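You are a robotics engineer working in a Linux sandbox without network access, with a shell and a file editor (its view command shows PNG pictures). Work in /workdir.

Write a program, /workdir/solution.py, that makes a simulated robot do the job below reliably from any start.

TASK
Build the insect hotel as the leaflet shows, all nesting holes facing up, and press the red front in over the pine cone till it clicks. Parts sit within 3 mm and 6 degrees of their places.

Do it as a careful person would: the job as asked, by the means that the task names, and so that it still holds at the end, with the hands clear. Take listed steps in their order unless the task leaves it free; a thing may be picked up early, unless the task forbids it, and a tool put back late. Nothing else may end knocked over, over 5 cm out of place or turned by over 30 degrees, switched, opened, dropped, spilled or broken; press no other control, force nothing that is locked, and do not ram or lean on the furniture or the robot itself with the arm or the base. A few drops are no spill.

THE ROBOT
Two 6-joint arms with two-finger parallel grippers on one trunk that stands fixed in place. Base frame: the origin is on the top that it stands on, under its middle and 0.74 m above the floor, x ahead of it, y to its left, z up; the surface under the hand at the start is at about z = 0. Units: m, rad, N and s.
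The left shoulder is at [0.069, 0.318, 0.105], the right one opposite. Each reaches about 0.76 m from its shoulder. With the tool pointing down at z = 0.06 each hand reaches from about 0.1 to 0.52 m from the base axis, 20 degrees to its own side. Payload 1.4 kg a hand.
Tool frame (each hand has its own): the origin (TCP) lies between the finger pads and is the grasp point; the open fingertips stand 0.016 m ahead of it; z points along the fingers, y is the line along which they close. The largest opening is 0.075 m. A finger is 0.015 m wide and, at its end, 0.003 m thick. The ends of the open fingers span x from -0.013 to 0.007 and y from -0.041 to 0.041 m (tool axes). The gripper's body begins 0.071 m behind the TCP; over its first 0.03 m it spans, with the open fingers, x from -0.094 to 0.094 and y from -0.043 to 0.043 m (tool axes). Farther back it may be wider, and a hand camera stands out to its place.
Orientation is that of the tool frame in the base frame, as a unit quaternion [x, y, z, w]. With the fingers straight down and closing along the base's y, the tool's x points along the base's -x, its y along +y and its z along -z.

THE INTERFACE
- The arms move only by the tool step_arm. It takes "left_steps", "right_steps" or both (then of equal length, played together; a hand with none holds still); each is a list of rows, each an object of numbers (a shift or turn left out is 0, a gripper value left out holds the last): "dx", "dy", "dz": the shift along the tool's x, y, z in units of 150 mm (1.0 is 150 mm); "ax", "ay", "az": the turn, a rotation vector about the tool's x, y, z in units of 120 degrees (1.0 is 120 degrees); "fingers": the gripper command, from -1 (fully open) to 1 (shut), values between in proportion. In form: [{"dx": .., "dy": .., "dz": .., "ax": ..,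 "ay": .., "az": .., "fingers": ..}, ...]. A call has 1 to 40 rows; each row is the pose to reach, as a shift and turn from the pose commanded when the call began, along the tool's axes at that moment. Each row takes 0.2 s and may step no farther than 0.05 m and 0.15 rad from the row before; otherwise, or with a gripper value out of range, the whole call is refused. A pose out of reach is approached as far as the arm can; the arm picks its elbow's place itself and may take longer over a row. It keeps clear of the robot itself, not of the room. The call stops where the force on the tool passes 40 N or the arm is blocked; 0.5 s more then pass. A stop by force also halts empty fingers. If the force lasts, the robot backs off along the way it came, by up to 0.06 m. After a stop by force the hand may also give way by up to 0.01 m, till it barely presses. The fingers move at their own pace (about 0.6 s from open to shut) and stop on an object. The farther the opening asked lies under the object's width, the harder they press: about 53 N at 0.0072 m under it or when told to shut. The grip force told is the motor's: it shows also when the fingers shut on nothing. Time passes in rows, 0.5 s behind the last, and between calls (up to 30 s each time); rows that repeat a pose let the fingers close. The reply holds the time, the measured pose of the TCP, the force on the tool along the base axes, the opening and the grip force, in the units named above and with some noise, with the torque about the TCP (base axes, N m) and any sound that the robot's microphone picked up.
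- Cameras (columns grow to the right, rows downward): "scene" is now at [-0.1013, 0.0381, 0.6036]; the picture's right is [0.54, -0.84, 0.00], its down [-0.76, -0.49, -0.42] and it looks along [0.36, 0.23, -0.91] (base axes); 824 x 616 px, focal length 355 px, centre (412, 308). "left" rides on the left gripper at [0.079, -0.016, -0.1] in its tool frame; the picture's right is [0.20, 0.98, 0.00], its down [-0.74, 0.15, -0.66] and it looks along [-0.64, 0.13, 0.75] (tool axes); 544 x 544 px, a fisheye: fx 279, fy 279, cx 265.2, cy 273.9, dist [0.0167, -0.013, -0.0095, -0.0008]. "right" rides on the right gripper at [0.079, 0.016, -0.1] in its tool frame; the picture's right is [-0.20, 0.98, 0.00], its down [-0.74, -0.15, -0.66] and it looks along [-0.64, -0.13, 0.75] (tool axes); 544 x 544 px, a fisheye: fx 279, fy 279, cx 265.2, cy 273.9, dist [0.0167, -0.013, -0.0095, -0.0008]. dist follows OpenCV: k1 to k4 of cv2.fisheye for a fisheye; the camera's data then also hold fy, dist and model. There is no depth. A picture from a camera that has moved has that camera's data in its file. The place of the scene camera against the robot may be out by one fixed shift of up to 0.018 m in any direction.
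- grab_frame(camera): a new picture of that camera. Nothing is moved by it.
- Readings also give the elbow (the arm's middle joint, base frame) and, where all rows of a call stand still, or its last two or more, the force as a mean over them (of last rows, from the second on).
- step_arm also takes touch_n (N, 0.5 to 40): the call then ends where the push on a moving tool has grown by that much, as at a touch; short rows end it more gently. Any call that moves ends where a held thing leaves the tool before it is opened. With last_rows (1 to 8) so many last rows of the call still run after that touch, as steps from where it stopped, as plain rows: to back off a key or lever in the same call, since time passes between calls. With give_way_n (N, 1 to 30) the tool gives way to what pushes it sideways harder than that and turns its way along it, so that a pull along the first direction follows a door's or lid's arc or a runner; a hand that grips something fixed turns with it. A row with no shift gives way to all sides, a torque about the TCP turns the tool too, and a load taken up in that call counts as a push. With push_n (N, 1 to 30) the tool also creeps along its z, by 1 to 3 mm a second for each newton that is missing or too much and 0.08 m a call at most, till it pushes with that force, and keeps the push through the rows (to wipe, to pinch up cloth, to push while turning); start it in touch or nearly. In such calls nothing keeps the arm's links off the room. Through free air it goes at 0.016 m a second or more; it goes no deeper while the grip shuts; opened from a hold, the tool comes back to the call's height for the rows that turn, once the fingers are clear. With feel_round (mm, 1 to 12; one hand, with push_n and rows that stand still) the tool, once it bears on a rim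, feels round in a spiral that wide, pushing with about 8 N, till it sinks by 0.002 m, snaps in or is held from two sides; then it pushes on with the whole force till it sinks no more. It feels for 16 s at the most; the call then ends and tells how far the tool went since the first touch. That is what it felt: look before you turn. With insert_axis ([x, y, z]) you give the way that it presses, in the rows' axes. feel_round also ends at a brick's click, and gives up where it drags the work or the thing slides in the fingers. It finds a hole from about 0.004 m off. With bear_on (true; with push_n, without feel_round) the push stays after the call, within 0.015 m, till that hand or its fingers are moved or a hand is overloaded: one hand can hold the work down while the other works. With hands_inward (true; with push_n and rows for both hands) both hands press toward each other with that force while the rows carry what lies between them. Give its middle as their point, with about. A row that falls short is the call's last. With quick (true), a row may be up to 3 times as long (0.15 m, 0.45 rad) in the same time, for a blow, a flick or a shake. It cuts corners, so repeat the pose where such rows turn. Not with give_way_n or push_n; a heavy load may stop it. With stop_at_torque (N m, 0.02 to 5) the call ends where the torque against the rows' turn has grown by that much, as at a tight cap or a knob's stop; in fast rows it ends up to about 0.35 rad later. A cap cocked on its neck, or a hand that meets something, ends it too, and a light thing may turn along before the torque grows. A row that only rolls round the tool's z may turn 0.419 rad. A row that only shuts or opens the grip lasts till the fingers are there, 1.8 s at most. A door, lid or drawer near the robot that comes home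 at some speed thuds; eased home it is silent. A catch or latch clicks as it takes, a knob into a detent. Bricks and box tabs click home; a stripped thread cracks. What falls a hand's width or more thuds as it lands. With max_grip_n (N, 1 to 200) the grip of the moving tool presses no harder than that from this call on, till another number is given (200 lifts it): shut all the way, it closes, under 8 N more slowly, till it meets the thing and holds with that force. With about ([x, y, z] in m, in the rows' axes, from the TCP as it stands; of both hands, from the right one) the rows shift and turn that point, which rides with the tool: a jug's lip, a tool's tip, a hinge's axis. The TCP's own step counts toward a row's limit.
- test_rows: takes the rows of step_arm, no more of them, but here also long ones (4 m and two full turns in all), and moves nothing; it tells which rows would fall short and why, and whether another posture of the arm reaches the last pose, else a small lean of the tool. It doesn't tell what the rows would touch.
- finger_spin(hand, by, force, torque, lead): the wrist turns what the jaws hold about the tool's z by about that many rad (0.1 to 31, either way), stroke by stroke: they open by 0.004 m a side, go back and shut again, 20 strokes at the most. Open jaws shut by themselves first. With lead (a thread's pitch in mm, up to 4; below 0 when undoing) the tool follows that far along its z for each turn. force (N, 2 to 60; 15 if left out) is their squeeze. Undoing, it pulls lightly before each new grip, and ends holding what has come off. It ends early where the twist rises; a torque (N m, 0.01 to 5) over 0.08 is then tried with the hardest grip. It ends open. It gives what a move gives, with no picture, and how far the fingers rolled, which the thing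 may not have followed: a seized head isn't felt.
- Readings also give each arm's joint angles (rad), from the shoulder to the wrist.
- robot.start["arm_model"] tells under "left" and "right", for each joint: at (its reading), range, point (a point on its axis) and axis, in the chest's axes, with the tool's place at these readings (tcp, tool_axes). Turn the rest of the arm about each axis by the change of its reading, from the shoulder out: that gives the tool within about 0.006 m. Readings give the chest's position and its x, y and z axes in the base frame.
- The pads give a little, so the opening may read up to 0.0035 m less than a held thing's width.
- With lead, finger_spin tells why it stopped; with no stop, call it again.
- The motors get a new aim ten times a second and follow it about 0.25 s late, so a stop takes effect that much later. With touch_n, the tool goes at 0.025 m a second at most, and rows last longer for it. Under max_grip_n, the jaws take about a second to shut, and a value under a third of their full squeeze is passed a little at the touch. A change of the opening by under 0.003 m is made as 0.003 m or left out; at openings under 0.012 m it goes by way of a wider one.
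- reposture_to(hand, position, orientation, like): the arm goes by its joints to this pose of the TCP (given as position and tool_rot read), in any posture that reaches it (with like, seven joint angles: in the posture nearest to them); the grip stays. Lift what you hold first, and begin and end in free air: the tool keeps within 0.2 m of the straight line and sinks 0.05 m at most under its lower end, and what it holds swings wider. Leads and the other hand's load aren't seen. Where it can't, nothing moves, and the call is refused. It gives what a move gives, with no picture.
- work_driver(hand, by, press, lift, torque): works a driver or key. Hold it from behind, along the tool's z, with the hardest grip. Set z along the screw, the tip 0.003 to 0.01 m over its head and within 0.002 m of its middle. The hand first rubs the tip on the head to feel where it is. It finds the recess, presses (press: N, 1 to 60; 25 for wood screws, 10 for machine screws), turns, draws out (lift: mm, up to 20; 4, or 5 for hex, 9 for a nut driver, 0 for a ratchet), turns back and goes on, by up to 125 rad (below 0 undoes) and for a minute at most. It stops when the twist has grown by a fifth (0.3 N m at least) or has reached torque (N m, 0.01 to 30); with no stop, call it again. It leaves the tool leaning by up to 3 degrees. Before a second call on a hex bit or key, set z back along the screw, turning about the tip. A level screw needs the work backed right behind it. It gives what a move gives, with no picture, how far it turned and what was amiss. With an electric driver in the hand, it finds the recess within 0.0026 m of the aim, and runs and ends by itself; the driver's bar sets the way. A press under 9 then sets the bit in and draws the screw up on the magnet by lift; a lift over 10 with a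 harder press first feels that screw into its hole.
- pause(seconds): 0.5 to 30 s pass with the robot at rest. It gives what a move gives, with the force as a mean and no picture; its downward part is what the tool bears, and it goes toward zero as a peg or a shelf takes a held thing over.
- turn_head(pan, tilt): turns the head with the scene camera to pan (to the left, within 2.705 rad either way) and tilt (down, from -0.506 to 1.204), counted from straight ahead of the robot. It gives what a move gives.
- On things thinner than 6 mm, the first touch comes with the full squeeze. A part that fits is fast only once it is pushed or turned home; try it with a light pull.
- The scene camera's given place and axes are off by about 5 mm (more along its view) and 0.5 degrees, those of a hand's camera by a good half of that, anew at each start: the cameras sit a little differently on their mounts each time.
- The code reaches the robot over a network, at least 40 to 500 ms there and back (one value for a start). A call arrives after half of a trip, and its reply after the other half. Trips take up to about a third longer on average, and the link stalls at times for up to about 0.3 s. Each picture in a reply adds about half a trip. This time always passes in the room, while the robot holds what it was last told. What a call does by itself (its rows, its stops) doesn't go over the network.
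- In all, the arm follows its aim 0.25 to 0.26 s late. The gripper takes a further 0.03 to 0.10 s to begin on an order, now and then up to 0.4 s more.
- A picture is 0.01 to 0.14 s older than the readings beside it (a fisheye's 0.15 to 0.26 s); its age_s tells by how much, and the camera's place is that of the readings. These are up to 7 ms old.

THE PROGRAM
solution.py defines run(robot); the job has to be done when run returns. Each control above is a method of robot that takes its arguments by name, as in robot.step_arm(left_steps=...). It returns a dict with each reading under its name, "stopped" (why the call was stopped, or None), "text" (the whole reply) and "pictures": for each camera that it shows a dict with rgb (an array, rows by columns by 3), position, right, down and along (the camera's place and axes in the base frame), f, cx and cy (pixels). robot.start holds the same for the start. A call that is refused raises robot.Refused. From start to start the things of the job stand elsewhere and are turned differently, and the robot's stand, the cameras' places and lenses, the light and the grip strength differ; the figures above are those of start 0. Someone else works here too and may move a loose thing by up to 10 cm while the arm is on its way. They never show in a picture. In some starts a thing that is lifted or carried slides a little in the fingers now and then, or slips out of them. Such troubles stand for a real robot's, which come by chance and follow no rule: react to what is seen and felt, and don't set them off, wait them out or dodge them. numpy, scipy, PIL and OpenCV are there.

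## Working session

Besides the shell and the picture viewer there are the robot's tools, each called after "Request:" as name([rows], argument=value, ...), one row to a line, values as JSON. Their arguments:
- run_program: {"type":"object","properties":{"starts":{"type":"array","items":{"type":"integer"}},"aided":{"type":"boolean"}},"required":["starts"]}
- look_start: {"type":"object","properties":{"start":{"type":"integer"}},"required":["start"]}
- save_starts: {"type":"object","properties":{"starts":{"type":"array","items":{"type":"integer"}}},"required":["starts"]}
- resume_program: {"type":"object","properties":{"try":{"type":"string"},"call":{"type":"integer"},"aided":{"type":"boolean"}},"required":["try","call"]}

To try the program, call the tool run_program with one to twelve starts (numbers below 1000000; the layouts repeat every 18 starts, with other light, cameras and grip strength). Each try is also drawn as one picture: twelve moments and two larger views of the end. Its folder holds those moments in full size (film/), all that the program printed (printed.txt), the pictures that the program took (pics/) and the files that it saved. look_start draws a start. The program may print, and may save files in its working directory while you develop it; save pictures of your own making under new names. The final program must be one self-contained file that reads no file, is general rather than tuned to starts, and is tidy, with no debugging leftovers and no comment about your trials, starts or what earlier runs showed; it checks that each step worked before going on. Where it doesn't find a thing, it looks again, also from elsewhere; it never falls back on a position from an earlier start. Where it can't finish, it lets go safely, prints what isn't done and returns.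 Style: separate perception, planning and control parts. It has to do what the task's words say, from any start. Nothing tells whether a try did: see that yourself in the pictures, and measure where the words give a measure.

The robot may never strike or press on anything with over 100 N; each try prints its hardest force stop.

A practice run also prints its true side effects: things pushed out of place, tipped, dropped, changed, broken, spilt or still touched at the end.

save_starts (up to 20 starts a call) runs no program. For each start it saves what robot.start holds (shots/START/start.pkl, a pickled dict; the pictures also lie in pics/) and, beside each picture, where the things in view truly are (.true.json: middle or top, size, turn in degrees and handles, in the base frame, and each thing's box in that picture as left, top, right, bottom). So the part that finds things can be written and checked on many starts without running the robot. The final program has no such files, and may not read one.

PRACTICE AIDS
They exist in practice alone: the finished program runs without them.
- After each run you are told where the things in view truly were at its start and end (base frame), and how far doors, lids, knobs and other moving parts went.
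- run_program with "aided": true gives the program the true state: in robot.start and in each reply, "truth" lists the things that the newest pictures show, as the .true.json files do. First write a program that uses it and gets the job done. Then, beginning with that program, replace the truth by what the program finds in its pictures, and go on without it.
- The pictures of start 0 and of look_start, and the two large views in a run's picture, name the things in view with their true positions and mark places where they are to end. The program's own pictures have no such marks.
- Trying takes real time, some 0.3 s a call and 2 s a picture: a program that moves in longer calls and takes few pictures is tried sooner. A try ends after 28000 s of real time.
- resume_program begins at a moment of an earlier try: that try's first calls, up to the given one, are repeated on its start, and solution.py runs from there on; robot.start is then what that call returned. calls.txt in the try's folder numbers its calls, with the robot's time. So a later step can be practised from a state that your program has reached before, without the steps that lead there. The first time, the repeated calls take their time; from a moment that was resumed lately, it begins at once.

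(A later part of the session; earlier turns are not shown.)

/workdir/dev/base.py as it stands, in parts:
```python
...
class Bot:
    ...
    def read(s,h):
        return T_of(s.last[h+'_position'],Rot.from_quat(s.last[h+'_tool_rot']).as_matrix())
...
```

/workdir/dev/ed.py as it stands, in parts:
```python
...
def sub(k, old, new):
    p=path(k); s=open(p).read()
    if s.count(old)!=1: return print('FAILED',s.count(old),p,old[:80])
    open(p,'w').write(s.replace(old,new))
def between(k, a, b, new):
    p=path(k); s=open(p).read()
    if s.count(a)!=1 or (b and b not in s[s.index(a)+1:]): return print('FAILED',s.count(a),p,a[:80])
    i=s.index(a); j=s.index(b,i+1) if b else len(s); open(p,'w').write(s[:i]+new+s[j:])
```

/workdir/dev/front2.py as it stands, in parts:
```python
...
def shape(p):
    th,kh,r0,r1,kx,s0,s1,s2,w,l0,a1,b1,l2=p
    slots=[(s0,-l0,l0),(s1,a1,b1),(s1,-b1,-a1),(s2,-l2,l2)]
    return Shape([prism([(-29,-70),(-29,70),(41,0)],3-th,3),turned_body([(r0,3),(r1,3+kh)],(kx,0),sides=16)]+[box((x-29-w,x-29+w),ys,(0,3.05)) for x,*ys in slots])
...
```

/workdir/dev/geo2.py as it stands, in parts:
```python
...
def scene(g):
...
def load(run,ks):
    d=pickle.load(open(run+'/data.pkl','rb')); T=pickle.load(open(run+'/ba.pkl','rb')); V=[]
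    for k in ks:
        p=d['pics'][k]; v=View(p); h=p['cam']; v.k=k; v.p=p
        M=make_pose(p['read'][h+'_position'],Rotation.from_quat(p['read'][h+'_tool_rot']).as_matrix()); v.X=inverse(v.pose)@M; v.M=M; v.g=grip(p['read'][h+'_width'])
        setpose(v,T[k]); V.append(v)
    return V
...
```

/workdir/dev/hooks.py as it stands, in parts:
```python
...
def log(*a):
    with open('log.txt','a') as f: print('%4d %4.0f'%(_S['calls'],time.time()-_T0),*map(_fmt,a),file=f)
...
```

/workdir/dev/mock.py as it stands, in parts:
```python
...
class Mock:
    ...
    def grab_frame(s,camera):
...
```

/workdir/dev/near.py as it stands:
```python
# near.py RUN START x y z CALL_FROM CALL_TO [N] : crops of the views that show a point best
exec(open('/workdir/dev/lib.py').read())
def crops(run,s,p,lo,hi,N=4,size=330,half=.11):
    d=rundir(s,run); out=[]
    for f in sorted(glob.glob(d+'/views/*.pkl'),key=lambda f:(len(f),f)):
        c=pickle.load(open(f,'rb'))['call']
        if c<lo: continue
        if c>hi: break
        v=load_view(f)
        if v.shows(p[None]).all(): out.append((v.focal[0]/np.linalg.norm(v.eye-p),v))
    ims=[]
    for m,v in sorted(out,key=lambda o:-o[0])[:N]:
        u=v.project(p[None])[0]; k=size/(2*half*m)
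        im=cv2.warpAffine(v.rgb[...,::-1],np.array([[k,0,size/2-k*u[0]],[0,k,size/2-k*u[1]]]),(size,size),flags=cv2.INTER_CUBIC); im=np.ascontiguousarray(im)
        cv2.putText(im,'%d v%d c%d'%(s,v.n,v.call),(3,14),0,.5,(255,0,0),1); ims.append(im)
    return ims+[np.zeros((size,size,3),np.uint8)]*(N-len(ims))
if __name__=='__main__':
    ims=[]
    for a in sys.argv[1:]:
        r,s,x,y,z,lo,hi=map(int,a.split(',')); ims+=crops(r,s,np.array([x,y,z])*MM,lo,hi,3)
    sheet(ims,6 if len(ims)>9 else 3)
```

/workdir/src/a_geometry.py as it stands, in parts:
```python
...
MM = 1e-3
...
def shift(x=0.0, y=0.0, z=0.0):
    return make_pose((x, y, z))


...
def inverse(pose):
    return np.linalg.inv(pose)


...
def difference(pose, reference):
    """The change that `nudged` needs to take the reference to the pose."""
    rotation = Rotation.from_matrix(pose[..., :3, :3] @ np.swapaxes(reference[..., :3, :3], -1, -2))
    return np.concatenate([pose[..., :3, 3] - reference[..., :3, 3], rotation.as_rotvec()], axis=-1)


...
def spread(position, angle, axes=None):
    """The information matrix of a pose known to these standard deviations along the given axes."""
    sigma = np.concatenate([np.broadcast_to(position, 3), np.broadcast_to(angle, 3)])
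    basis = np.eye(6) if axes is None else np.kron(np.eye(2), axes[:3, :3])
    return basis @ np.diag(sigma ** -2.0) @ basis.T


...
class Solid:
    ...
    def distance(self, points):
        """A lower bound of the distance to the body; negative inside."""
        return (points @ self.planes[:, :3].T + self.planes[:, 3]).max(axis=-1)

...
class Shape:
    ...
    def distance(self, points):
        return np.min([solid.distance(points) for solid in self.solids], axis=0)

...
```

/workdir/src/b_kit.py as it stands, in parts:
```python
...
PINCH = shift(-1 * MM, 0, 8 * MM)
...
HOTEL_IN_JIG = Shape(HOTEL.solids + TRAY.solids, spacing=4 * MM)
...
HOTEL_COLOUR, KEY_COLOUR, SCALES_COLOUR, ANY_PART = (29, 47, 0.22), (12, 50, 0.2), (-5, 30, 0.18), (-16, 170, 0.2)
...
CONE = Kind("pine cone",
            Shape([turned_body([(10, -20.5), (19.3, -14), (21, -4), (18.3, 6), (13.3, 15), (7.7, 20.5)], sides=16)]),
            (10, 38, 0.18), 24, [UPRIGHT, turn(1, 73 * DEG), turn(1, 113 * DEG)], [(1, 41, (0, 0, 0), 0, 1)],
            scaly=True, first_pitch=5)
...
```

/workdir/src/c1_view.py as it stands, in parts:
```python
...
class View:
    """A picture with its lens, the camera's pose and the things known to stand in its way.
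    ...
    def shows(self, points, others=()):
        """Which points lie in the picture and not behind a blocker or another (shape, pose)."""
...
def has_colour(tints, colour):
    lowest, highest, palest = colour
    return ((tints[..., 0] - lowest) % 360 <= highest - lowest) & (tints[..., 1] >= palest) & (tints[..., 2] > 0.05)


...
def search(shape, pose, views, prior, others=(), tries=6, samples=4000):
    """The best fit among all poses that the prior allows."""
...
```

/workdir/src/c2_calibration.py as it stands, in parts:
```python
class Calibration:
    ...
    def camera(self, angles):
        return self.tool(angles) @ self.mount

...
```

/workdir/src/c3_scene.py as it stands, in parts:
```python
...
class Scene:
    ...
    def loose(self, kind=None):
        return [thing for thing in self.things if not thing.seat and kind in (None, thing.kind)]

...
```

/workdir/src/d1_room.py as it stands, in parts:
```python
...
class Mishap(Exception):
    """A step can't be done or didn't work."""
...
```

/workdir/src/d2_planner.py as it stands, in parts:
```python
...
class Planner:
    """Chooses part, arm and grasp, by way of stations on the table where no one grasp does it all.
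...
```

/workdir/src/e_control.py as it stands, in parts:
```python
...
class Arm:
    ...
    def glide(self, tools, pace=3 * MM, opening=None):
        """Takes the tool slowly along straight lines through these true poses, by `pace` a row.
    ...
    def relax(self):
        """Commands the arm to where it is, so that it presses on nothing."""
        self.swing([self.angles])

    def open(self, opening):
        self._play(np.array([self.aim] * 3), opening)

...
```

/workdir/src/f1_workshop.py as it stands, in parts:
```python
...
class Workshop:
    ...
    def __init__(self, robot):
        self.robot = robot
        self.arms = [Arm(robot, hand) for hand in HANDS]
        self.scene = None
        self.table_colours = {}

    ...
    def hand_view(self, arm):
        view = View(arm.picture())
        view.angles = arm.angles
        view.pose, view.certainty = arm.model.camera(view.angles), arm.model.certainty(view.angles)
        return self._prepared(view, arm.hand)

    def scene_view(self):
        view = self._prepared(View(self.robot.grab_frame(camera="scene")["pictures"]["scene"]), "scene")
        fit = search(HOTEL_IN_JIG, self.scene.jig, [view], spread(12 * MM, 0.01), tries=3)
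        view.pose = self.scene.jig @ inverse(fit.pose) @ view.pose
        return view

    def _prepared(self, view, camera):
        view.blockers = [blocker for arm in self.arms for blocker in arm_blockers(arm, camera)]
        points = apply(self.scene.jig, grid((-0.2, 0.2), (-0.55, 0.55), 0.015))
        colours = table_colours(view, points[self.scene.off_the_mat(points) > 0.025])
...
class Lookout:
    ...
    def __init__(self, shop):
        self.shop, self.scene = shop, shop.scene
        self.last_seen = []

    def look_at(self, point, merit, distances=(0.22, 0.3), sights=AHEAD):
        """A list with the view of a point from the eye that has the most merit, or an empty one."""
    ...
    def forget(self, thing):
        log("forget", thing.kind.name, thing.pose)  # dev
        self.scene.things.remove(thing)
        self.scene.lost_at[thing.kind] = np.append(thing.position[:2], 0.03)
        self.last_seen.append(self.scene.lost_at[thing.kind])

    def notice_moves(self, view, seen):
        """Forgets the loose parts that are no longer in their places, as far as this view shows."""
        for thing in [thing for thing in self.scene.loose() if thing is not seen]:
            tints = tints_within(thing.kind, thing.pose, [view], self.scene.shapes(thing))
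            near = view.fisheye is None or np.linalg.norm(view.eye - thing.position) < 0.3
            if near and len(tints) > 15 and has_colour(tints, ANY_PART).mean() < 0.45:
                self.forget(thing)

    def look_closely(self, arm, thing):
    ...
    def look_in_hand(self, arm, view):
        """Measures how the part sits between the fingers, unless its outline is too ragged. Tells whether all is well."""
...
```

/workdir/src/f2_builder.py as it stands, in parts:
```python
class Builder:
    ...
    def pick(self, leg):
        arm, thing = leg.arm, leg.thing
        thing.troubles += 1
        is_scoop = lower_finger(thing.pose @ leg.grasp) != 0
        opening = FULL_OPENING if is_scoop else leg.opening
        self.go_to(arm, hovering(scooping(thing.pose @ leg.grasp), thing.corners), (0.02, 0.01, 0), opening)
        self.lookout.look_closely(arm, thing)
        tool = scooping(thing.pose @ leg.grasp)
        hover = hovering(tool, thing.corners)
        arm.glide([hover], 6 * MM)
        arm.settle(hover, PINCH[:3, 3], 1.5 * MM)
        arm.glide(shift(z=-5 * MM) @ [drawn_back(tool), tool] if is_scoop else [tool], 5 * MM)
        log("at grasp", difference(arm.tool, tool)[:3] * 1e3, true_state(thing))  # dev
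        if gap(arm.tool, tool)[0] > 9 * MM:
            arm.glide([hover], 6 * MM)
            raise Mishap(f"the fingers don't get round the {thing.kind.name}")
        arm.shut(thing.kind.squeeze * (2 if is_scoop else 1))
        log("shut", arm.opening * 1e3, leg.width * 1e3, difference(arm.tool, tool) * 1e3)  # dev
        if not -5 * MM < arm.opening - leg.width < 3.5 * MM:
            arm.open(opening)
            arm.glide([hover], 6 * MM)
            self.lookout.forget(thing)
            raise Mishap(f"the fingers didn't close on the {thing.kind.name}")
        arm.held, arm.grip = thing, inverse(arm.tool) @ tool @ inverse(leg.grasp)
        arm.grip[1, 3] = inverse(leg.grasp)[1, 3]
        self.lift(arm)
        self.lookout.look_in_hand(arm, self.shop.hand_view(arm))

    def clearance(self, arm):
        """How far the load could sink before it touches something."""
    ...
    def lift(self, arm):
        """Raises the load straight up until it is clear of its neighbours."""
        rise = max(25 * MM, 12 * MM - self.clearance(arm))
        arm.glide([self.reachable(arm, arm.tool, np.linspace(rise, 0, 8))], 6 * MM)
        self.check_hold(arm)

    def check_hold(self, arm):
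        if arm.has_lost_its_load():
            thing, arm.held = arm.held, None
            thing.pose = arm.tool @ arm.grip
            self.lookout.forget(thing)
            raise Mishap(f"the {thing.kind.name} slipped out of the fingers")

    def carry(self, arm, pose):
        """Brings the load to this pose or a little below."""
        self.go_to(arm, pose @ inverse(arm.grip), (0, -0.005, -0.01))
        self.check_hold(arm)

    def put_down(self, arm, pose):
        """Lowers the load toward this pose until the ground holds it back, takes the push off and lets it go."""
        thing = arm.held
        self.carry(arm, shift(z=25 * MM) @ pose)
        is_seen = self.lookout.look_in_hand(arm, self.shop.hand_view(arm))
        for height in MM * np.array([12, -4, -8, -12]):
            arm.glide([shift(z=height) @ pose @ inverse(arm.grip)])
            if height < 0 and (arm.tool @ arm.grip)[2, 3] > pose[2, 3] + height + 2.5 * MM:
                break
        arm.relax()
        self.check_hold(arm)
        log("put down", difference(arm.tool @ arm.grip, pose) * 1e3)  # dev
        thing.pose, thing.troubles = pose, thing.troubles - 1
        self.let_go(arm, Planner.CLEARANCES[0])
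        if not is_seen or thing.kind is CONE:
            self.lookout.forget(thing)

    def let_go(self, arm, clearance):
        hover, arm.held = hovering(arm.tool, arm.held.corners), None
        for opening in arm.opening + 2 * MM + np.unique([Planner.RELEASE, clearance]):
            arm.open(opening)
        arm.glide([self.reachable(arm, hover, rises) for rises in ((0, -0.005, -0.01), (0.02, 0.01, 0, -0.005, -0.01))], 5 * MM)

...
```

View /workdir/view/a.png

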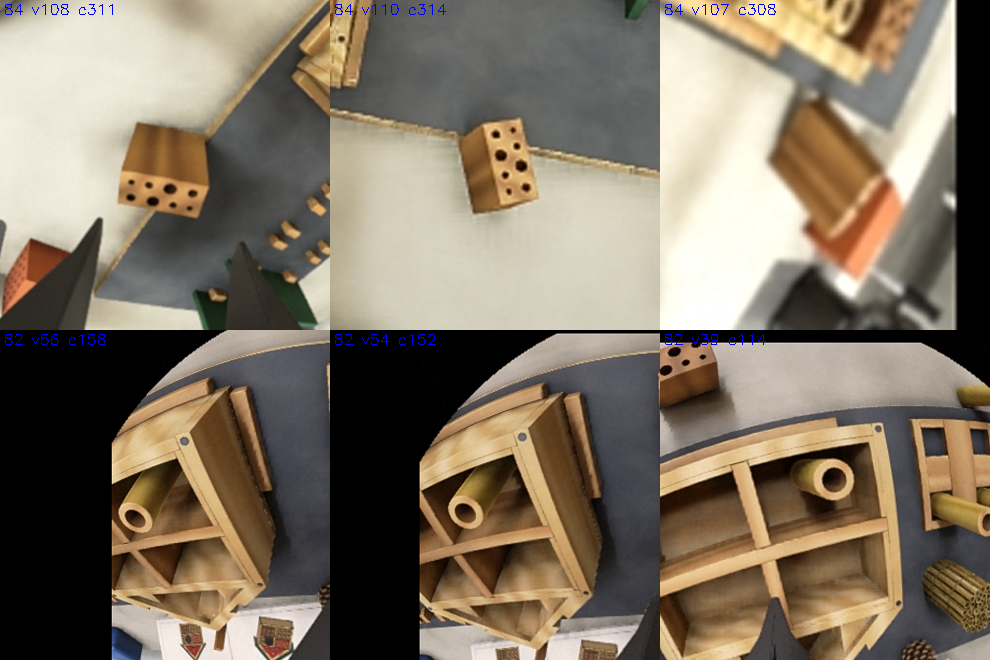

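```bash
cd /workdir; python - <<'E'
import glob,re,numpy as np
for f in sorted(glob.glob('/workdir/runs/02[0259]_start*/log.txt')):
    ih=None; hot=None
    for l in open(f):
        if hot is None and ' hotel <' in l: hot=np.array(l.split('<')[1].split()[:2],float)
        if ' LEG ' in l: kind=re.search(r'LEG (.*?) (left|right)',l)[1].split()[-1]; p0=np.array(l.split('<')[1].split()[:3],float); ih=None; slip=None; seat='to None' in l
        if 'in hand' in l:
            ih=np.array(l.split('[')[1].split(']')[0].split(),float); sup=l.split('in hand')[1].split()[0]
            if abs(ih[:3]).max()>5 or abs(ih[4])>120: print('   slide',f[14:17],f.split('start')[1][:2],l.split()[0],kind,sup,ih.round().astype(int))
        if 'left the tool' in l: slip=re.search(r'(\d+) stopped: stopped in row (\d+)',l).groups()
        if ' forget ' in l and hot is not None and 'slip' in dir() and slip:
            p=np.array(l.split('<')[1].split()[:3],float)
            print('OUT',f[14:17],f.split('start')[1][:2],l.split()[0],kind,'row %s/%s'%slip[::-1],'moved',(p-p0).round().astype(int),'hotel',(p[:2]-hot).round().astype(int),'' if ih is None else ih.round().astype(int)); slip=None
E
cat src/c4_finder.py; python dev/near.py 29,84,360,565,12,310,313
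```

```text
OUT 020 36 206 tube row 6/6 moved [ 3 -2 25] hotel [-119  192] 
OUT 020 36 371 tube row 36/40 moved [ 88  40 174] hotel [  65 -460] [  0  -1   1   3 -18  -9]
OUT 020 36 491 board row 6/6 moved [ 0  2 26] hotel [ 103 -354] 
   slide 020 39 453 board 0.741 [  4   0  -6   2 219  -2]
   slide 020 39 461 board 0.759 [  2   0  -6  -2 153   5]
   slide 020 46 76 divider 0.65 [ 1  0  8  1 37  3]
OUT 020 46 92 divider row 5/27 moved [-1 -2 69] hotel [ 104 -227] [ 0  0 -1 -7  4 -4]
OUT 020 46 247 block row 5/5 moved [-2  0 26] hotel [-138  -19] 
OUT 020 46 579 board row 6/6 moved [ 0 -1 25] hotel [ 104 -356] 
   slide 020 47 143 tube 0.807 [ 2  0  6 19 41 -2]
   slide 020 47 154 tube 0.864 [ -20    0   -2   -3 -758   -4]
   slide 020 47 513 tube 0.853 [  7   0   1   4 -27   0]
   slide 020 47 601 board 0.761 [  4   0  -6  -6 183   8]
   slide 020 47 608 board 0.691 [  2   0  -5   2 167   3]
   slide 020 48 479 board 0.758 [  4   0  -7 -12 211   7]
OUT 022 37 171 tube row 16/27 moved [  6 -70 120] hotel [ 15 160] [-1  0  2  4  9 -1]
   slide 022 37 279 block 0.822 [ 2  0 13 -7 -7  0]
OUT 022 37 420 tube row 11/17 moved [ 1  3 64] hotel [235 309] 
OUT 022 38 325 tube row 7/40 moved [10  3 74] hotel [-110  264] [-1  0  1  9  2  4]
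OUT 022 40 205 tube row 5/5 moved [ 0  2 25] hotel [-108   90] 
OUT 022 40 225 tube row 6/6 moved [ 1 -1 25] hotel [-124  308] 
OUT 022 44 283 brick row 6/40 moved [  2 -12  96] hotel [ -36 -310] [-1  0  0  1 -2  1]
   slide 022 50 112 divider 0.712 [ 13   0  13  16 -30   1]
OUT 022 50 262 block row 7/25 moved [ 0 -1 80] hotel [-135   91] [-1 -1  0 12 -2  4]
   slide 022 50 599 board 0.621 [-1  1  7 20 14 -2]
   slide 022 50 613 board 0.454 [  -60    -1    16    -8 -1538   -56]
   slide 022 50 616 board 0.476 [ 17   3  11  21 193 -39]
   slide 022 50 709 board 0.608 [ 1  1 10 24 -5  0]
   slide 022 50 749 board 0.634 [ -1   1   6  22 -16   0]
   slide 022 52 320 brick 0.79 [  0   0   6  -5 -53   4]
   slide 022 65 684 board 0.611 [ 0  1  8 18 19 -7]
   slide 022 65 701 board 0.619 [ 0 -2 -9 -8 18 16]
   slide 022 65 730 board 0.533 [  -59    -1    15   -22 -1431   -53]
   slide 022 65 733 board 0.555 [ 17  -2  23 -14 518  33]
   slide 022 65 778 board 0.642 [  0   1   8  10  42 -16]
   slide 022 65 796 board 0.621 [ 0 -2 -8 -8 38 16]
   slide 022 66 296 brick 0.705 [ -18   -2    4  -20 -146   -6]
OUT 022 66 298 brick row 32/40 moved [ 47  87 175] hotel [  14 -459] [ -18   -2    4  -20 -146   -6]
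OUT 025 72 352 tube row 37/40 moved [ 220 -192  147] hotel [ 48 132] [  0   0   0   5 -12  -8]
OUT 025 72 463 board row 5/5 moved [-1 -1 26] hotel [ 107 -356] 
   slide 025 73 69 divider 0.864 [  5   0  12  -4 -18   4]
   slide 025 73 238 block 0.855 [-1  0 13 -6 -1  0]
OUT 025 73 240 block row 9/26 moved [ 4 -4 90] hotel [-147 -103] [-1  0 13 -6 -1  0]
   slide 025 73 317 block 0.87 [ -6   0  13   1 -71   0]
   slide 025 73 612 board 0.747 [  -8    1   -6   19 -416  -12]
OUT 025 74 287 bundle row 8/30 moved [  7  -3 128] hotel [ 90 136] [ 0  0  0  2  6 -2]
OUT 025 74 477 board row 6/6 moved [ 2  0 24] hotel [-136 -156] 
   slide 025 76 311 brick 0.868 [ -1   0   6   8 -29   3]
OUT 025 76 456 board row 5/5 moved [ 0  0 26] hotel [ 102 -356] 
   slide 025 76 622 board 0.653 [  1   1  16 -36 109   1]
OUT 025 77 370 brick row 23/37 moved [ 32 126 149] hotel [  12 -149] [ -2  -1  -1  16 -38 -13]
   slide 025 77 431 brick 0.737 [-20   0  12   7 -53 -13]
OUT 025 78 92 divider row 5/5 moved [-1 -1 28] hotel [ 107 -226] 
OUT 025 78 151 tube row 8/25 moved [ 0  4 90] hotel [-150  105] [ 0  0  0  6 -4  1]
   slide 025 78 277 block 0.869 [  2   0  13 -18  -4   0]
   slide 025 78 509 front 0.868 [ 3 -1 -5 28 11 19]
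OUT 025 78 552 board row 21/40 moved [-95 -38 108] hotel [  11 -394] [ -1   1   0 -11  -4   2]
OUT 025 78 583 board row 7/40 moved [ 11  -4 130] hotel [  -2 -490] [  4   1   1 -35 -18 -19]
OUT 025 78 715 board row 5/5 moved [ 0  1 26] hotel [-198 -410] 
   slide 025 79 294 bundle 0.507 [-6  0  9 17 19 -2]
OUT 025 80 316 tube row 23/40 moved [ 86 -22 146] hotel [-62 305] [ 0  0  0  8 -3 -3]
   slide 029 82 107 tube 0.854 [ 3 -1 17 14 12 -1]
OUT 029 82 109 tube row 25/33 moved [108 -99 192] hotel [-36  33] [ 3 -1 17 14 12 -1]
OUT 029 82 324 tube row 10/31 moved [ 10 -18 114] hotel [-92 300] [0 0 0 0 3 0]
OUT 029 82 567 tube row 6/6 moved [ 2  0 28] hotel [ 76 490] 
   slide 029 82 964 tube 0.84 [  -1    1    3   -2 -139    4]
   slide 029 82 966 tube 0.799 [  -2    0    3    0 -134    0]
OUT 029 82 1029 tube row 35/40 moved [ 96 -47 109] hotel [  5 444] [ 0  1  0 -5 -2  9]
OUT 029 83 448 tube row 5/40 moved [-5  3 77] hotel [ 24 491] [ 1  0 -2  2 21 -5]
OUT 029 83 470 tube row 6/6 moved [-5  2 29] hotel [ 27 491] 
OUT 029 83 496 tube row 23/40 moved [ 79 -94 110] hotel [103 396] [ 1  1 -1  2 16  0]
OUT 029 83 611 board row 8/29 moved [  0   0 105] hotel [  41 -125] [-1  0  0 -5  2  5]
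OUT 029 84 192 tube row 6/6 moved [ 3 -3 26] hotel [-136  317] 
OUT 029 85 212 block row 7/18 moved [  0  -2 107] hotel [-114 -191] [-1  0  0  3 -5  7]
OUT 029 85 336 brick row 6/40 moved [  0 -18 110] hotel [-141 -262] [-1  1  0 -5 -1 -1]
OUT 029 88 150 tube row 6/6 moved [ 0 -1 30] hotel [ 10 169] 
OUT 029 88 337 block row 14/35 moved [ 6 58 86] hotel [  16 -187] [ 0  0  0 -3  4  2]
OUT 029 89 222 block row 8/22 moved [-1  2 95] hotel [-139  -84] [ 0  0  0  4 -5 -1]
OUT 029 89 258 block row 5/5 moved [ 0  0 27] hotel [-143 -232] 
OUT 029 91 112 tube row 6/27 moved [ 2 -1 98] hotel [  -5 -138] [0 0 0 2 7 0]
OUT 029 91 131 tube row 5/5 moved [-4  2 26] hotel [-66 395] 
   slide 029 91 407 tube 0.711 [  9  -1   0  -4 354  -2]
   slide 029 91 411 tube 0.926 [ -13    1    3   -1 -352    4]


def best_views(views, shape, pose, others, count=4):
    """The views that show a shape best, from different sides."""
    points = apply(pose, shape.points[::1 + len(shape.points) // 20])
    sights = np.array([view.eye for view in views]) - pose[:3, 3]
    merits = np.array([view.shows(points, others).mean() ** 2 * view.focal[0] for view in views])
    merits *= (0.5 + unit(sights)[:, 2]) / np.linalg.norm(sights, axis=1)
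    chosen = []
    while len(chosen) < count and merits.max() > 40:
        chosen.append(views[merits.argmax()])
        merits *= np.minimum(1, np.linalg.norm(unit(sights) - unit(sights[merits.argmax()]), axis=1) / 0.7)
    return chosen


def tints_within(kind, pose, views, others):
    """The tints that the views show where a part in this pose would be."""
    points = apply(pose, kind.inside)
    return np.vstack([view.tints(points[view.shows(points, others)]) for view in views])


def judge_holes(within, around, colour):
    """From the colours within the expected holes and around them: 1 for holes, -1 for a plain face, else 0."""
    contrast = 1 - np.median(within[:, 0]) / max(around[:, 0].min(), 1e-3)
    return 1 if contrast > 0.3 else -int(contrast < 0.15 and has_colour(tints_of(around), colour).mean() > 0.5)


def judge_key(above, upon):
    """From the colours above a board's expected key and upon it: 1 for wood under green, -1 for one colour, else 0."""
    green, wooden = ([has_colour(tints_of(colours), colour).mean() > 0.6 for colours in (above, upon)]
                     for colour in (BOARD.colour, KEY_COLOUR))
    return 1 if green[0] and wooden[1] else -int(all(green) or all(wooden))


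def shows_marks(kind, pose, views, others):
    """Whether the holes or the key are where this pose has them: 1 or more if surely so, -1 or less if surely not."""
    clear, spots = [], [apply(pose, marks + MM * np.array(kind.marked_face)) for marks in kind.marks]
    for view in views:
        sight = apply(inverse(pose), view.eye) - kind.marks[0].mean(axis=0)
        slant = unit(sight) @ kind.marked_face
        clearness = slant * view.focal[0] / np.linalg.norm(sight) * MM
        if slant > 0.4 and clearness > 0.5:
            if min(view.shows(points, [*others, (kind.shape, pose)]).mean() for points in spots) > 0.45:
                clear.append((clearness, view))
    verdict = 0.0
    for clearness, view in sorted(clear, key=lambda item: -item[0])[:3]:
        fit = Fit(kind.shape, pose, [view], spread(3 * MM, 0.02), 6, others)
        dark, light = (view.colours(points[view.shows(points, others)])
                       for points in (apply(fit.pose, marks) for marks in kind.marks))
        if fit.support > 0.45 and len(dark) > 1 and len(light) > 2:
            answer = judge_key(dark, light) if kind is BOARD else judge_holes(dark, light, kind.colour)
            log("    marks", kind.name, pose, clearness, answer)  # dev
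            verdict += clearness * answer * (2 if answer > 0 else min(clearness, 1))
    return verdict


def cone_axis(middle, views, others):
    """The direction from the pine cone's smooth base to its tip: the one round which its scales run in rings."""
    around = np.vstack([[0, 0, 1], Rotation.random(600, random_state=0).apply([0, 0, 1])])
    axes = around[(around[:, 2] == 1) | (np.abs(around[:, 2] + 0.15) < 0.65)]
    points, rings, scores = middle + 18 * MM * around, np.cross(axes[:, None], around), np.zeros(len(axes))
    for view in views:
        seen = (around @ unit(view.eye - middle) > 0.5) & view.shows(points, others)
        if seen.sum() >= 20:
            pixels = view.project(points[seen])
            x, y = np.moveaxis(unit(view.project(points[seen] + MM * rings[:, seen]) - pixels + 1e-9), -1, 0)
            scores += np.sum(sample(view.edge_map(1.5), pixels[None]) * np.dstack([y * y - x * x, -2 * x * y]), axis=(1, 2))
            fine, coarse = (cv2.GaussianBlur(np.log(view.rgb[..., 1] + 5.0), (0, 0), blur) for blur in (0.7, 2))
            roughness = sample(cv2.GaussianBlur(np.abs(fine - coarse), (0, 0), 2), pixels[None])[0] + 1e-6
            scores += (axes @ around[seen].T < -0.85) @ (1.3 - 2 * roughness / np.percentile(roughness, 70))
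    return axes[0 if scores[0] >= 0.3 * scores.max() else scores.argmax()]


def fit_cone(scene, place, views, others):
    """The fit of the pine cone near a place. It is nearly a ball, so its scales have to tell how it lies."""
    edged, pose = [view.for_edges_of(CONE) for view in views], shift(*place[:2], scene.ground(place[None])[0] - CONE.bottom)
    fit = search(CONE.shape, pose, edged, spread((6 * MM, 6 * MM, 0.5 * MM), 0.005), others, 2, 400)
    x, y, z = cone_axis(fit.pose[:3, 3], views, others)
    if z == 1:
        return fit
    return Fit(CONE.shape, fit.pose @ turn(2, np.arctan2(y, x)) @ turn(1, np.arccos(z)), edged, spread(3 * MM, 0.02), 6, others)


class Finder:
    """Finds parts in a set of views: colours that agree from all sides propose places, edges confirm them."""

    CORNER, CELL, CELLS = np.array([-0.27, -0.62, 0.004]), np.array([0.007, 0.007, 0.012]), (80, 178, 8)
    RESTING, LEANING = spread((7 * MM, 7 * MM, 0.3 * MM), (0.005, 0.005, 0.1)), spread(6 * MM, 0.17)

    def __init__(self, scene, views):
        self.scene, self.views = scene, views
        self.points = apply(scene.jig, self.CORNER + self.CELL * np.indices(self.CELLS).reshape(3, -1).T)
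        known = [apply(pose, shape.points) for shape, pose in scene.shapes()]
        known += [apply(scene.jig, solid.corners) for solid in TRAY.solids[1:]]
        self.samples = []
        for view in views:
            cells = np.flatnonzero(np.linalg.norm(self.points - view.eye, axis=1) < (2 if view.fisheye is None else 0.42))
            cells = cells[view.shows(self.points[cells], [(HOTEL_BULK, scene.hotel)])]
            x, y, z = unit(view.eye - self.points[cells]).T
            sides = np.where(z > 0.9, 6, np.round(np.arctan2(y, x) * 3 / np.pi) % 6).astype(np.uint8)
            self.samples.append((sides, cells.astype(np.int32), view.tints(self.points[cells]).astype(np.float16),
                                 view.in_line_with(self.points[cells], known)))

    def _agreement(self, kind):
        """A function that tells for points of the room from what share of the sides they show the colour of such a part."""
        seen, matched = np.zeros((2, 7, len(self.points)), np.float32)
        for sides, cells, tints, explained in self.samples:
            seen[sides, cells] += 1
            matched[sides, cells] += np.minimum(likeness(tints.astype(np.float32), kind), 1 - 0.55 * explained)
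        agreement = (matched / seen.clip(1)).sum(axis=0) / ((seen > 0).sum(axis=0) + 0.3)
        likely = np.flatnonzero(agreement > 0.3)
        agreement[likely[self.scene.occupied(self.points[likely], -2 * MM)]] = 0.2

        def at(points):
            cells = (apply(inverse(self.scene.jig), points) - self.CORNER) / self.CELL
            return ndimage.map_coordinates(agreement.reshape(self.CELLS), np.moveaxis(cells, -1, 0), order=1, mode="nearest")

        return at

    def _resting(self, kind, at):
        """Poses at rest on the ground in which the part would fill cells of its colour, the best first."""
        poses, scores = [], []
        around = apply(turn(2, np.arange(4) * np.pi / 2), [[kind.shape.radius / 5, 0, 0]])[:, 0]
        for rest in kind.rests[:3]:
            places = self.points[::self.CELLS[2]].copy()
            places[:, 2] = self.scene.ground(places) - apply(rest, kind.shape.corners)[:, 2].min()
            places = places[at(places[:, None] + around).max(axis=1) > 0.47]
            for yaw in np.arange(0, kind.period(rest), min(15 * DEG, 7 * MM / kind.shape.radius)):
                poses.append(nudged(turn(2, yaw) @ rest, np.hstack([places, 0 * places])))
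                scores.append(at(apply(poses[-1], kind.inside)).mean(axis=1) * (1.06 if kind is BOARD and rest is UPRIGHT else 1))
        poses, scores = np.concatenate(poses), np.concatenate(scores)
        return poses[np.argsort(-scores)[:np.count_nonzero(scores > 0.42)]]

    def _tumbled(self, kind, at):
        """As _resting, for a part that leans or lies on others: random poses, each improved by small changes."""
        random, distances = np.random.default_rng(0), np.linalg.norm(self.points - self.scene.lost_at[kind], axis=1)
        places = self.points[np.argsort(2 * np.maximum(distances, 0.12) - at(self.points))[:1000]]

        def scores(poses):
            lowest = apply(poses, kind.shape.corners)[..., 2].min(axis=-1)
            return at(apply(poses, kind.inside)).mean(axis=-1) * (lowest > -2 * MM) - lowest

        turns = Rotation.random(20000, random_state=0).as_rotvec()
        poses = nudged(np.eye(4), np.hstack([random.choice(places, len(turns)), turns]))
        poses = poses[np.argsort(-scores(poses))[:400]]
        for step in np.linspace(1, 0.3, 40):
            changed = nudged(poses, random.normal(0, step * np.repeat([5 * MM, 0.15], 3), (len(poses), 6)))
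            poses = np.where((scores(changed) > scores(poses))[:, None, None], changed, poses)
        return poses[np.argsort(-scores(poses))[:np.count_nonzero(scores(poses) > 0.55)]]

    def _examine(self, kind, poses, starts, prior):
        """The best fit that starts from any of these neighbouring proposals, and its merit."""
        others = self.scene.shapes()
        views = best_views(self.views, kind.shape, poses[0], others)
        if not views:
            return poses[0], 0.0
        edged = [view.for_edges_of(kind) for view in views]
        fits = [fit_cone(self.scene, poses[0, :3, 3], views, others)] if kind is CONE else []
        while len(poses) and len(fits) < starts and kind is not CONE:
            fits.append(search(kind.shape, poses[0], edged, prior, others, tries=1, samples=500))
            poses = poses[kind.mismatch(poses, poses[0]) > 16 * MM]
        fit = max(fits, key=lambda fit: fit.support)
        slope = self.scene.slope(fit.pose[:3, 3], kind.shape.radius)
        if not kind.scaly and (fit.support < 0.75 if slope.any() else 0.35 < fit.support < 0.5):
            fits = [Fit(kind.shape, other.pose, edged, self.LEANING, 12, others) for other in fits]
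            best = max(fits, key=lambda other: other.support)
            tipped = nudged(fit.pose, np.outer([0.2, 0.4], [0, 0, 0.01, *unit(np.cross(slope, [0, 0, 1]))]))
            fits += [search(kind.shape, start, edged, self.LEANING, others, 2, 2000) for start in (best.pose, *tipped)
                     if best.support < 0.7]
            fit = max([fit] + fits, key=lambda other: other.support + 0.06 * (other is fit))
        purity = likeness(tints_within(kind, fit.pose, views, others), kind)
        solid = has_colour(tints_within(kind, fit.pose, self.views, others), ANY_PART)
        if not len(purity):
            return fit.pose, 0.0
        log("  examined", kind.name, fit.pose, fit.support, purity.mean(), solid.mean())  # dev
        merit = fit.support * min(1.0, purity.mean() / 0.65) * min(1.0, solid.mean() / 0.9)
        return fit.pose, merit * (1.0 if len(views) > 1 else 0.48)

    def _accept(self, kind, pose):
        """Takes a part into the scene, unless something else is known to be in its place."""
        if self.scene.missing(kind) and self.scene.occupied(apply(pose, kind.inside), 1 * MM).mean() < 0.1:
            self.scene.things.append(Thing(kind, pose))

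    def _candidates(self, kind):
        """Yields fitted poses with their merit, for as long as such a part is missing."""
        at, is_stray = self._agreement(kind), kind in self.scene.lost_at and kind is not CONE
        for propose, places, starts, prior in ((self._resting, 2 * self.scene.missing(kind) + 8, 4, self.RESTING),
                                               (self._tumbled, 3, 20, self.LEANING))[:1 + is_stray]:
            poses = propose(kind, at) if self.scene.missing(kind) else []
            for _ in range(places):
                if len(poses) and self.scene.missing(kind):
                    near = np.linalg.norm(poses[:, :2, 3] - poses[0, :2, 3], axis=1) < 20 * MM
                    pose, merit = self._examine(kind, poses[near], starts, prior)
                    inside = kind.shape.distance(apply(inverse(pose) @ poses, kind.inside[:12])) < 4 * MM
                    poses = poses[~(near | inside.any(axis=1) & (merit > 0.48))]
                    yield pose, merit

    def find(self, kind):
        """Adds to the scene what it finds of the missing parts of this kind. Returns places that deserve a closer look."""
        doubtful = []
        for pose, merit in self._candidates(kind):
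            if merit > 0.6:
                self._accept(kind, pose)
            elif merit > 0.25:
                doubtful.append((merit, pose))
        doubtful.sort(key=lambda item: -item[0])
        for merit, pose in doubtful:
            if merit > 0.48:
                self._accept(kind, pose)
        return [pose[:3, 3] for merit, pose in doubtful if merit <= 0.48 and self.scene.missing(kind)]
```

View /workdir/view/a.png

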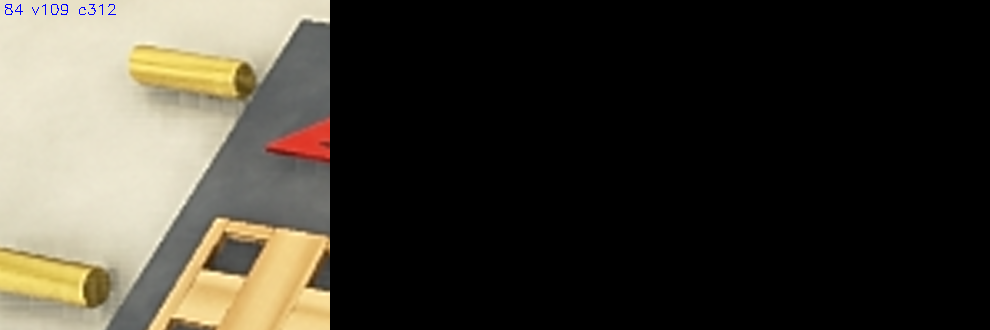

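```bash
cd /workdir; cat dev/refind.py; python - <<'E'
import pickle,numpy as np
from scipy.spatial.transform import Rotation
import glob
P=None
for f in sorted(glob.glob('/workdir/runs/029_start84/views/*.pkl'))[:122]:
    d=pickle.load(open(f,'rb'))
    if d['cam']=='scene':
        P=d['pose'] if P is None else P
        print(d['n'],((d['pose']-P)[:3,3]*1e3).round(1),(Rotation.from_matrix(d['pose'][:3,:3]@P[:3,:3].T).as_rotvec()*1e3).round(1),d['white'].round(),end=' | ')
E
```

```text
# refind.py RUN START FROM TO 'kind' : replays the search for a lost part with the views of these calls
exec(open('/workdir/dev/lib.py').read())
import re
def P(t):
    m=re.match(r'<(\S+) (\S+) (\S+) yaw(\S+) lean(\S+),(\S+?)( \w+)?>',t); x,y,z,yaw,a,b=map(float,m.groups()[:6])
    zz=np.array([np.sin(a*DEG),np.sin(b*DEG),0]); zz[2]=np.sqrt(max(1e-6,1-zz@zz))*(-1 if m[7]==' DOWN' else 1)
    xx=np.array([np.cos(yaw*DEG),np.sin(yaw*DEG),0]); xx[2]=-(xx@zz)/zz[2] if abs(xx@zz)>.03 else 0; zz=unit(zz); xx=unit(xx-zz*(xx@zz))
    return make_pose(np.array([x,y,z])*MM,np.column_stack([xx,np.cross(zz,xx),zz]))
def views(d,lo,hi):
    V=[]
    for f in sorted(glob.glob(d+'/views/*.pkl'),key=lambda f:(len(f),f)):
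        c=pickle.load(open(f,'rb'))['call']
        if c>hi: break
        if c>=lo: V.append(load_view(f))
    return V
def scene_at(d,call):
    L=[l for l in open(d+'/log.txt') if '   thing ' in l]; c=max(int(l.split()[0]) for l in L if int(l.split()[0])<=call); sc=Scene(run_hotel(d))
    for l in L:
        if int(l.split()[0])==c: sc.things.append(Thing(BYNAME[l.split('thing ')[1].split(' <')[0]],P(re.search('<.*>',l)[0])))
    return sc
def refind(run,s,lo,hi,name,near=None):
    d=rundir(s,run); k=BYNAME[name]; sc=scene_at(d,hi); V=views(d,lo,hi)
    sc.things=[t for t in sc.things if t.kind is not k or near is not None and np.linalg.norm(t.position[:2]-np.array(near)*MM)>.03]
    l=[l for l in open(d+'/log.txt') if 'forget '+name in l and int(l.split()[0])<=lo][-1]; sc.lost_at[k]=np.append(P(re.search('<.*>',l)[0])[:2,3],.03)
    n=len(sc.things); sc.missing=lambda kk:int(kk is k and len(sc.things)==n)
    t=time.time(); dd=Finder(sc,V).find(k); found=sc.things[n:]; print(s,lo,name,[_fmt(x.pose) for x in found],len(V),'views %.0fs'%(time.time()-t))
    ims=[]
    for x in found:
        for v in best_views(V,k.shape,x.pose,sc.shapes(x),2):
            im=draw(v,[(k.shape,x.pose,sc.shapes(x))],1); u=v.project(x.position[None])[0].astype(int); ims.append(im[max(0,u[1]-130):u[1]+130,max(0,u[0]-130):u[0]+130])
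    return ims
if __name__=='__main__':
    ims=[]
    for a in sys.argv[1:]: a=a.split(','); ims+=refind(*map(int,a[:4]),a[4],list(map(int,a[5:])) or None)
    if ims: sheet(ims,6)
16 [0. 0. 0.] [0. 0. 0.] [216. 210. 189.] | 26 [ 0. -0. -0.] [-0.1 -0.2  0.2] [219. 213. 192.] | 31 [ 0.6 -0.5  0.5] [0.4 0.9 0.2] [218. 212. 191.] | 36 [0.4 0.6 0.2] [-0.6  0.5 -0.1] [218. 212. 191.] | 41 [0.7 0.9 0.3] [-1.   1.  -0.5] [216. 210. 189.] | 46 [0.6 1.1 0.3] [-1.   0.9 -0.8] [216. 210. 189.] | 51 [2.2 2.3 1.8] [-2.6  3.9 -0.9] [216. 210. 189.] | 56 [0.2 0.9 0.1] [-0.9  0.3 -0.4] [217. 211. 190.] | 61 [-0.   0.8 -0. ] [-0.7 -0.  -0.4] [217. 211. 190.] | 62 [0.1 0.4 0.1] [-0.3  0.2 -0.1] [216. 210. 189.] | 67 [0.  0.6 0.1] [-0.5  0.1 -0.3] [216. 210. 189.] | 72 [2.7 4.1 2.1] [-4.4  4.6 -2.1] [216. 210. 189.] | 77 [0.2 0.8 0.4] [-1.1  0.4 -0.2] [218. 212. 191.] | 82 [-22.2  12.6   4.2] [-3.6 -2.   6. ] [221. 215. 194.] | 83 [-0.2  0.6  0. ] [-0.5 -0.2 -0.2] [222. 216. 195.] | 91 [-11.5  21.3  16.1] [-6.2 11.3  0.5] [222. 217. 196.] | 92 [-0.1  0.6  0. ] [-0.6 -0.1 -0.2] [221. 215. 194.] | 100 [-22.3  12.7   4.2] [-3.7 -2.   6. ] [221. 215. 194.] | 101 [-0.2  0.6  0. ] [-0.5 -0.2 -0.2] [221. 215. 194.] | 109 [-11.5  21.3  16.1] [-6.2 11.3  0.5] [221. 215. 194.] | 110 [-0.2  0.6  0.1] [-0.5 -0.2 -0.2] [221. 216. 195.] | 118 [-11.5  21.3  16.1] [-6.2 11.3  0.5] [220. 215. 194.] | 119 [-0.2  0.6  0. ] [-0.5 -0.2 -0.3] [221. 216. 195.] | 
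```

```bash
cd /workdir && python - <<'E'
exec(open('/workdir/dev/ed.py').read())
sub('f1','''    def scene_view(self):
        view = self._prepared(View(self.robot.grab_frame(camera="scene")["pictures"]["scene"]), "scene")
        fit = search(HOTEL_IN_JIG, self.scene.jig, [view], spread(12 * MM, 0.01), tries=3)
        view.pose = self.scene.jig @ inverse(fit.pose) @ view.pose
        return view
''','''    def scene_view(self):
        """A view from the scene camera. The first one, with the arms parked, tells where that camera truly is."""
        view = self._prepared(View(self.robot.grab_frame(camera="scene")["pictures"]["scene"]), "scene")
        if self.scene_camera is None:
            fit = search(HOTEL_IN_JIG, self.scene.jig, [view], spread(12 * MM, 0.01), tries=3)
            self.scene_camera = self.scene.jig @ inverse(fit.pose) @ view.pose
        view.pose = self.scene_camera
        return view
''')
sub('f1','''        self.scene = None
''','''        self.scene = self.scene_camera = None
''')
sub('f1','''        self.last_seen = []

    def look_at(''','''        self.last_seen, self.alarms = [], []

    def look_at(''')
sub('f1','''        """Forgets the loose parts that are no longer in their places, as far as this view shows."""
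        for thing in [thing for thing in self.scene.loose() if thing is not seen]:
            tints''','''        """Forgets the loose parts that this view doesn't show in their places, unless they were found there again before."""
        for thing in self.scene.loose():
            if thing is seen or sum(np.linalg.norm(thing.position - place) < 8 * MM for place in self.alarms) > 1:
                continue
            tints''')
sub('f1','''has_colour(tints, ANY_PART).mean() < 0.45:
''','''has_colour(tints, ANY_PART).mean() < 0.45:
                self.alarms.append(thing.position)
''')
sub('f2','''        self.lift(arm)
        self.lookout.look_in_hand(arm, self.shop.hand_view(arm))

''','''        origin, depth = thing.pose, self.depth_of_grip(arm)
        self.lift(arm)
        self.lookout.look_in_hand(arm, self.shop.hand_view(arm))
        if self.depth_of_grip(arm) < min(depth, 0) - 3.5 * MM and not is_scoop and thing.troubles < 3:
            self.lower(arm, origin)
            self.lookout.forget(thing)
            raise Mishap(f"the {thing.kind.name} has slid nearly out of the fingers")

    def depth_of_grip(self, arm):
        """How far within the load the fingers pinch it."""
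        return -arm.held.kind.shape.distance((inverse(arm.grip) @ PINCH)[:3, 3])

''')
between('f2','''    def put_down(self, arm, pose):''','''    def let_go(''','''    def put_down(self, arm, pose):
        thing = arm.held
        self.carry(arm, shift(z=25 * MM) @ pose)
        is_seen = self.lookout.look_in_hand(arm, self.shop.hand_view(arm))
        self.lower(arm, pose)
        thing.troubles -= 1
        if not is_seen or thing.kind is CONE:
            self.lookout.forget(thing)

    def lower(self, arm, pose):
        """Lowers the load toward this pose until the ground holds it back, takes the push off and lets it go."""
        for height in MM * np.array([12, -4, -8, -12]):
            arm.glide([shift(z=height) @ pose @ inverse(arm.grip)])
            if height < 0 and (arm.tool @ arm.grip)[2, 3] > pose[2, 3] + height + 2.5 * MM:
                break
        arm.relax()
        self.check_hold(arm)
        log("put down", difference(arm.tool @ arm.grip, pose) * 1e3)  # dev
        arm.held.pose = pose
        self.let_go(arm, Planner.CLEARANCES[0])

''')
E
grep -n -B2 -A3 "def let_go" src/f2_builder.py; cat dev/ed.py; grep -n -A22 "def shows" src/c1_view.py; grep -n -A14 "def hides\|def blocks\|def distance" src/a_geometry.py | head -80; grep -n -A10 "^def likeness" src/*.py; V=1 python dev/refind.py "29,82,110,150,bamboo tube,0,0" | cut -c1-150
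```

```text
164-        self.let_go(arm, Planner.CLEARANCES[0])
165-
166:    def let_go(self, arm, clearance):
167-        hover, arm.held = hovering(arm.tool, arm.held.corners), None
168-        for opening in arm.opening + 2 * MM + np.unique([Planner.RELEASE, clearance]):
169-            arm.open(opening)
import glob
def path(k): return k if '/' in k else glob.glob('/workdir/src/%s_*.py'%k.rstrip('_'))[0]
def sub(k, old, new):
    p=path(k); s=open(p).read()
    if s.count(old)!=1: return print('FAILED',s.count(old),p,old[:80])
    open(p,'w').write(s.replace(old,new))
def between(k, a, b, new):
    p=path(k); s=open(p).read()
    if s.count(a)!=1 or (b and b not in s[s.index(a)+1:]): return print('FAILED',s.count(a),p,a[:80])
    i=s.index(a); j=s.index(b,i+1) if b else len(s); open(p,'w').write(s[:i]+new+s[j:])
74:    def shows(self, points, others=()):
75-        """Which points lie in the picture and not behind a blocker or another (shape, pose)."""
76-        shown = self.contains(self.project(points))
77-        for shape, pose, grown in [*self.blockers, *((shape, pose, 0.7 * MM) for shape, pose in others)]:
78-            back = inverse(pose)
79-            eye = apply(back, self.eye)
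80-            local = apply(back, points)
81-            near = shown & (np.linalg.norm(np.cross(eye, unit(local - eye)), axis=1) < shape.radius + grown)
82-            if near.any():
83-                shown[near] = ~shape.hides(local[near], eye, grown)
84-        return shown
85-
86-    def in_line_with(self, points, clouds):
87-        """Which of these points in the picture show within the outline of one of the clouds of points."""
88-        covered = np.zeros(self.rgb.shape[:2], np.uint8)
89-        for pixels in map(self.project, clouds):
90-            if self.contains(pixels).any():
91-                cv2.fillConvexPoly(covered, cv2.convexHull(pixels[self.contains(pixels)].astype(np.int32)), 1)
92-        columns, rows = self.project(points).astype(int).T
93-        return covered[rows, columns] > 0
94-
95-    def outline(self, shape, pose, others=()):
96-        """The shape's visible edge samples: indices, points, pixels and normals in the picture."""
191:    def distance(self, points):
192-        """A lower bound of the distance to the body; negative inside."""
193-        return (points @ self.planes[:, :3].T + self.planes[:, 3]).max(axis=-1)
194-
195:    def hides(self, points, eye, grown):
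196-        """Which lines of sight from the points to the eye pass through the body, grown by so much."""
197-        start = points @ self.planes[:, :3].T + self.planes[:, 3] - grown
198-        slope = self.planes[:, :3] @ eye + self.planes[:, 3] - grown - start
199-        crossing = -start / np.where(np.abs(slope) < 1e-12, 1e-12, slope)
200-        enters = np.where(slope <= -1e-12, crossing, 0.0).max(axis=1)
201-        leaves = np.where(slope > -1e-12, crossing, 1.0).min(axis=1)
202-        return np.maximum(enters, 0.0) < np.minimum(leaves, 1.0)
203-
204-    def edges(self):
205-        """Each edge's two ends and the normals of its two faces."""
206-        normals = self.hull.equations[:, :3]
207-        for face, neighbours in enumerate(self.hull.neighbors):
208-            for corner, other in enumerate(neighbours):
209-                if other > face and normals[face] @ normals[other] < 0.99999:
--
265:    def distance(self, points):
266-        return np.min([solid.distance(points) for solid in self.solids], axis=0)
267-
268:    def hides(self, points, eye, grown=0.0):
269-        return np.any([solid.hides(points, eye, grown) for solid in self.solids], axis=0)
270-
271-    def visible(self, eye):
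272-        """The indices of the edge samples that show as edges from this point."""
273-        sight = unit(eye - self.points)
274-        first, second = np.sum(sight * self.first, axis=1), np.sum(sight * self.second, axis=1)
275-        outline = first * second < 0
276-        crease = ~self.smooth & (np.minimum(first, second) > np.where(self.on_hole, 0.25, 0.05))
277-        chosen = np.flatnonzero(outline | crease)
278-        return chosen[~self.hides(self.points[chosen], eye, -0.15 * MM)]
src/c1_view.py:137:def likeness(tints, kind):
src/c1_view.py-138-    """One for the colour of such a part, zero for the grey of table and mat, and a share for what may be any part."""
src/c1_view.py-139-    return np.where(looks_scaly(tints) if kind.scaly else has_colour(tints, kind.colour), 1.0, 0.4 * has_colour(tints, ANY_PART))
src/c1_view.py-140-
src/c1_view.py-141-
src/c1_view.py-142-def sample(image, pixels):
src/c1_view.py-143-    """The image's values at a two-dimensional array of pixels."""
src/c1_view.py-144-    return cv2.remap(image, pixels.astype(np.float32), None, cv2.INTER_LINEAR, borderMode=cv2.BORDER_REPLICATE)
src/c1_view.py-145-
src/c1_view.py-146-
src/c1_view.py-147-class EdgeMatches:
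82 110 bamboo tube [] 16 views 3s
```

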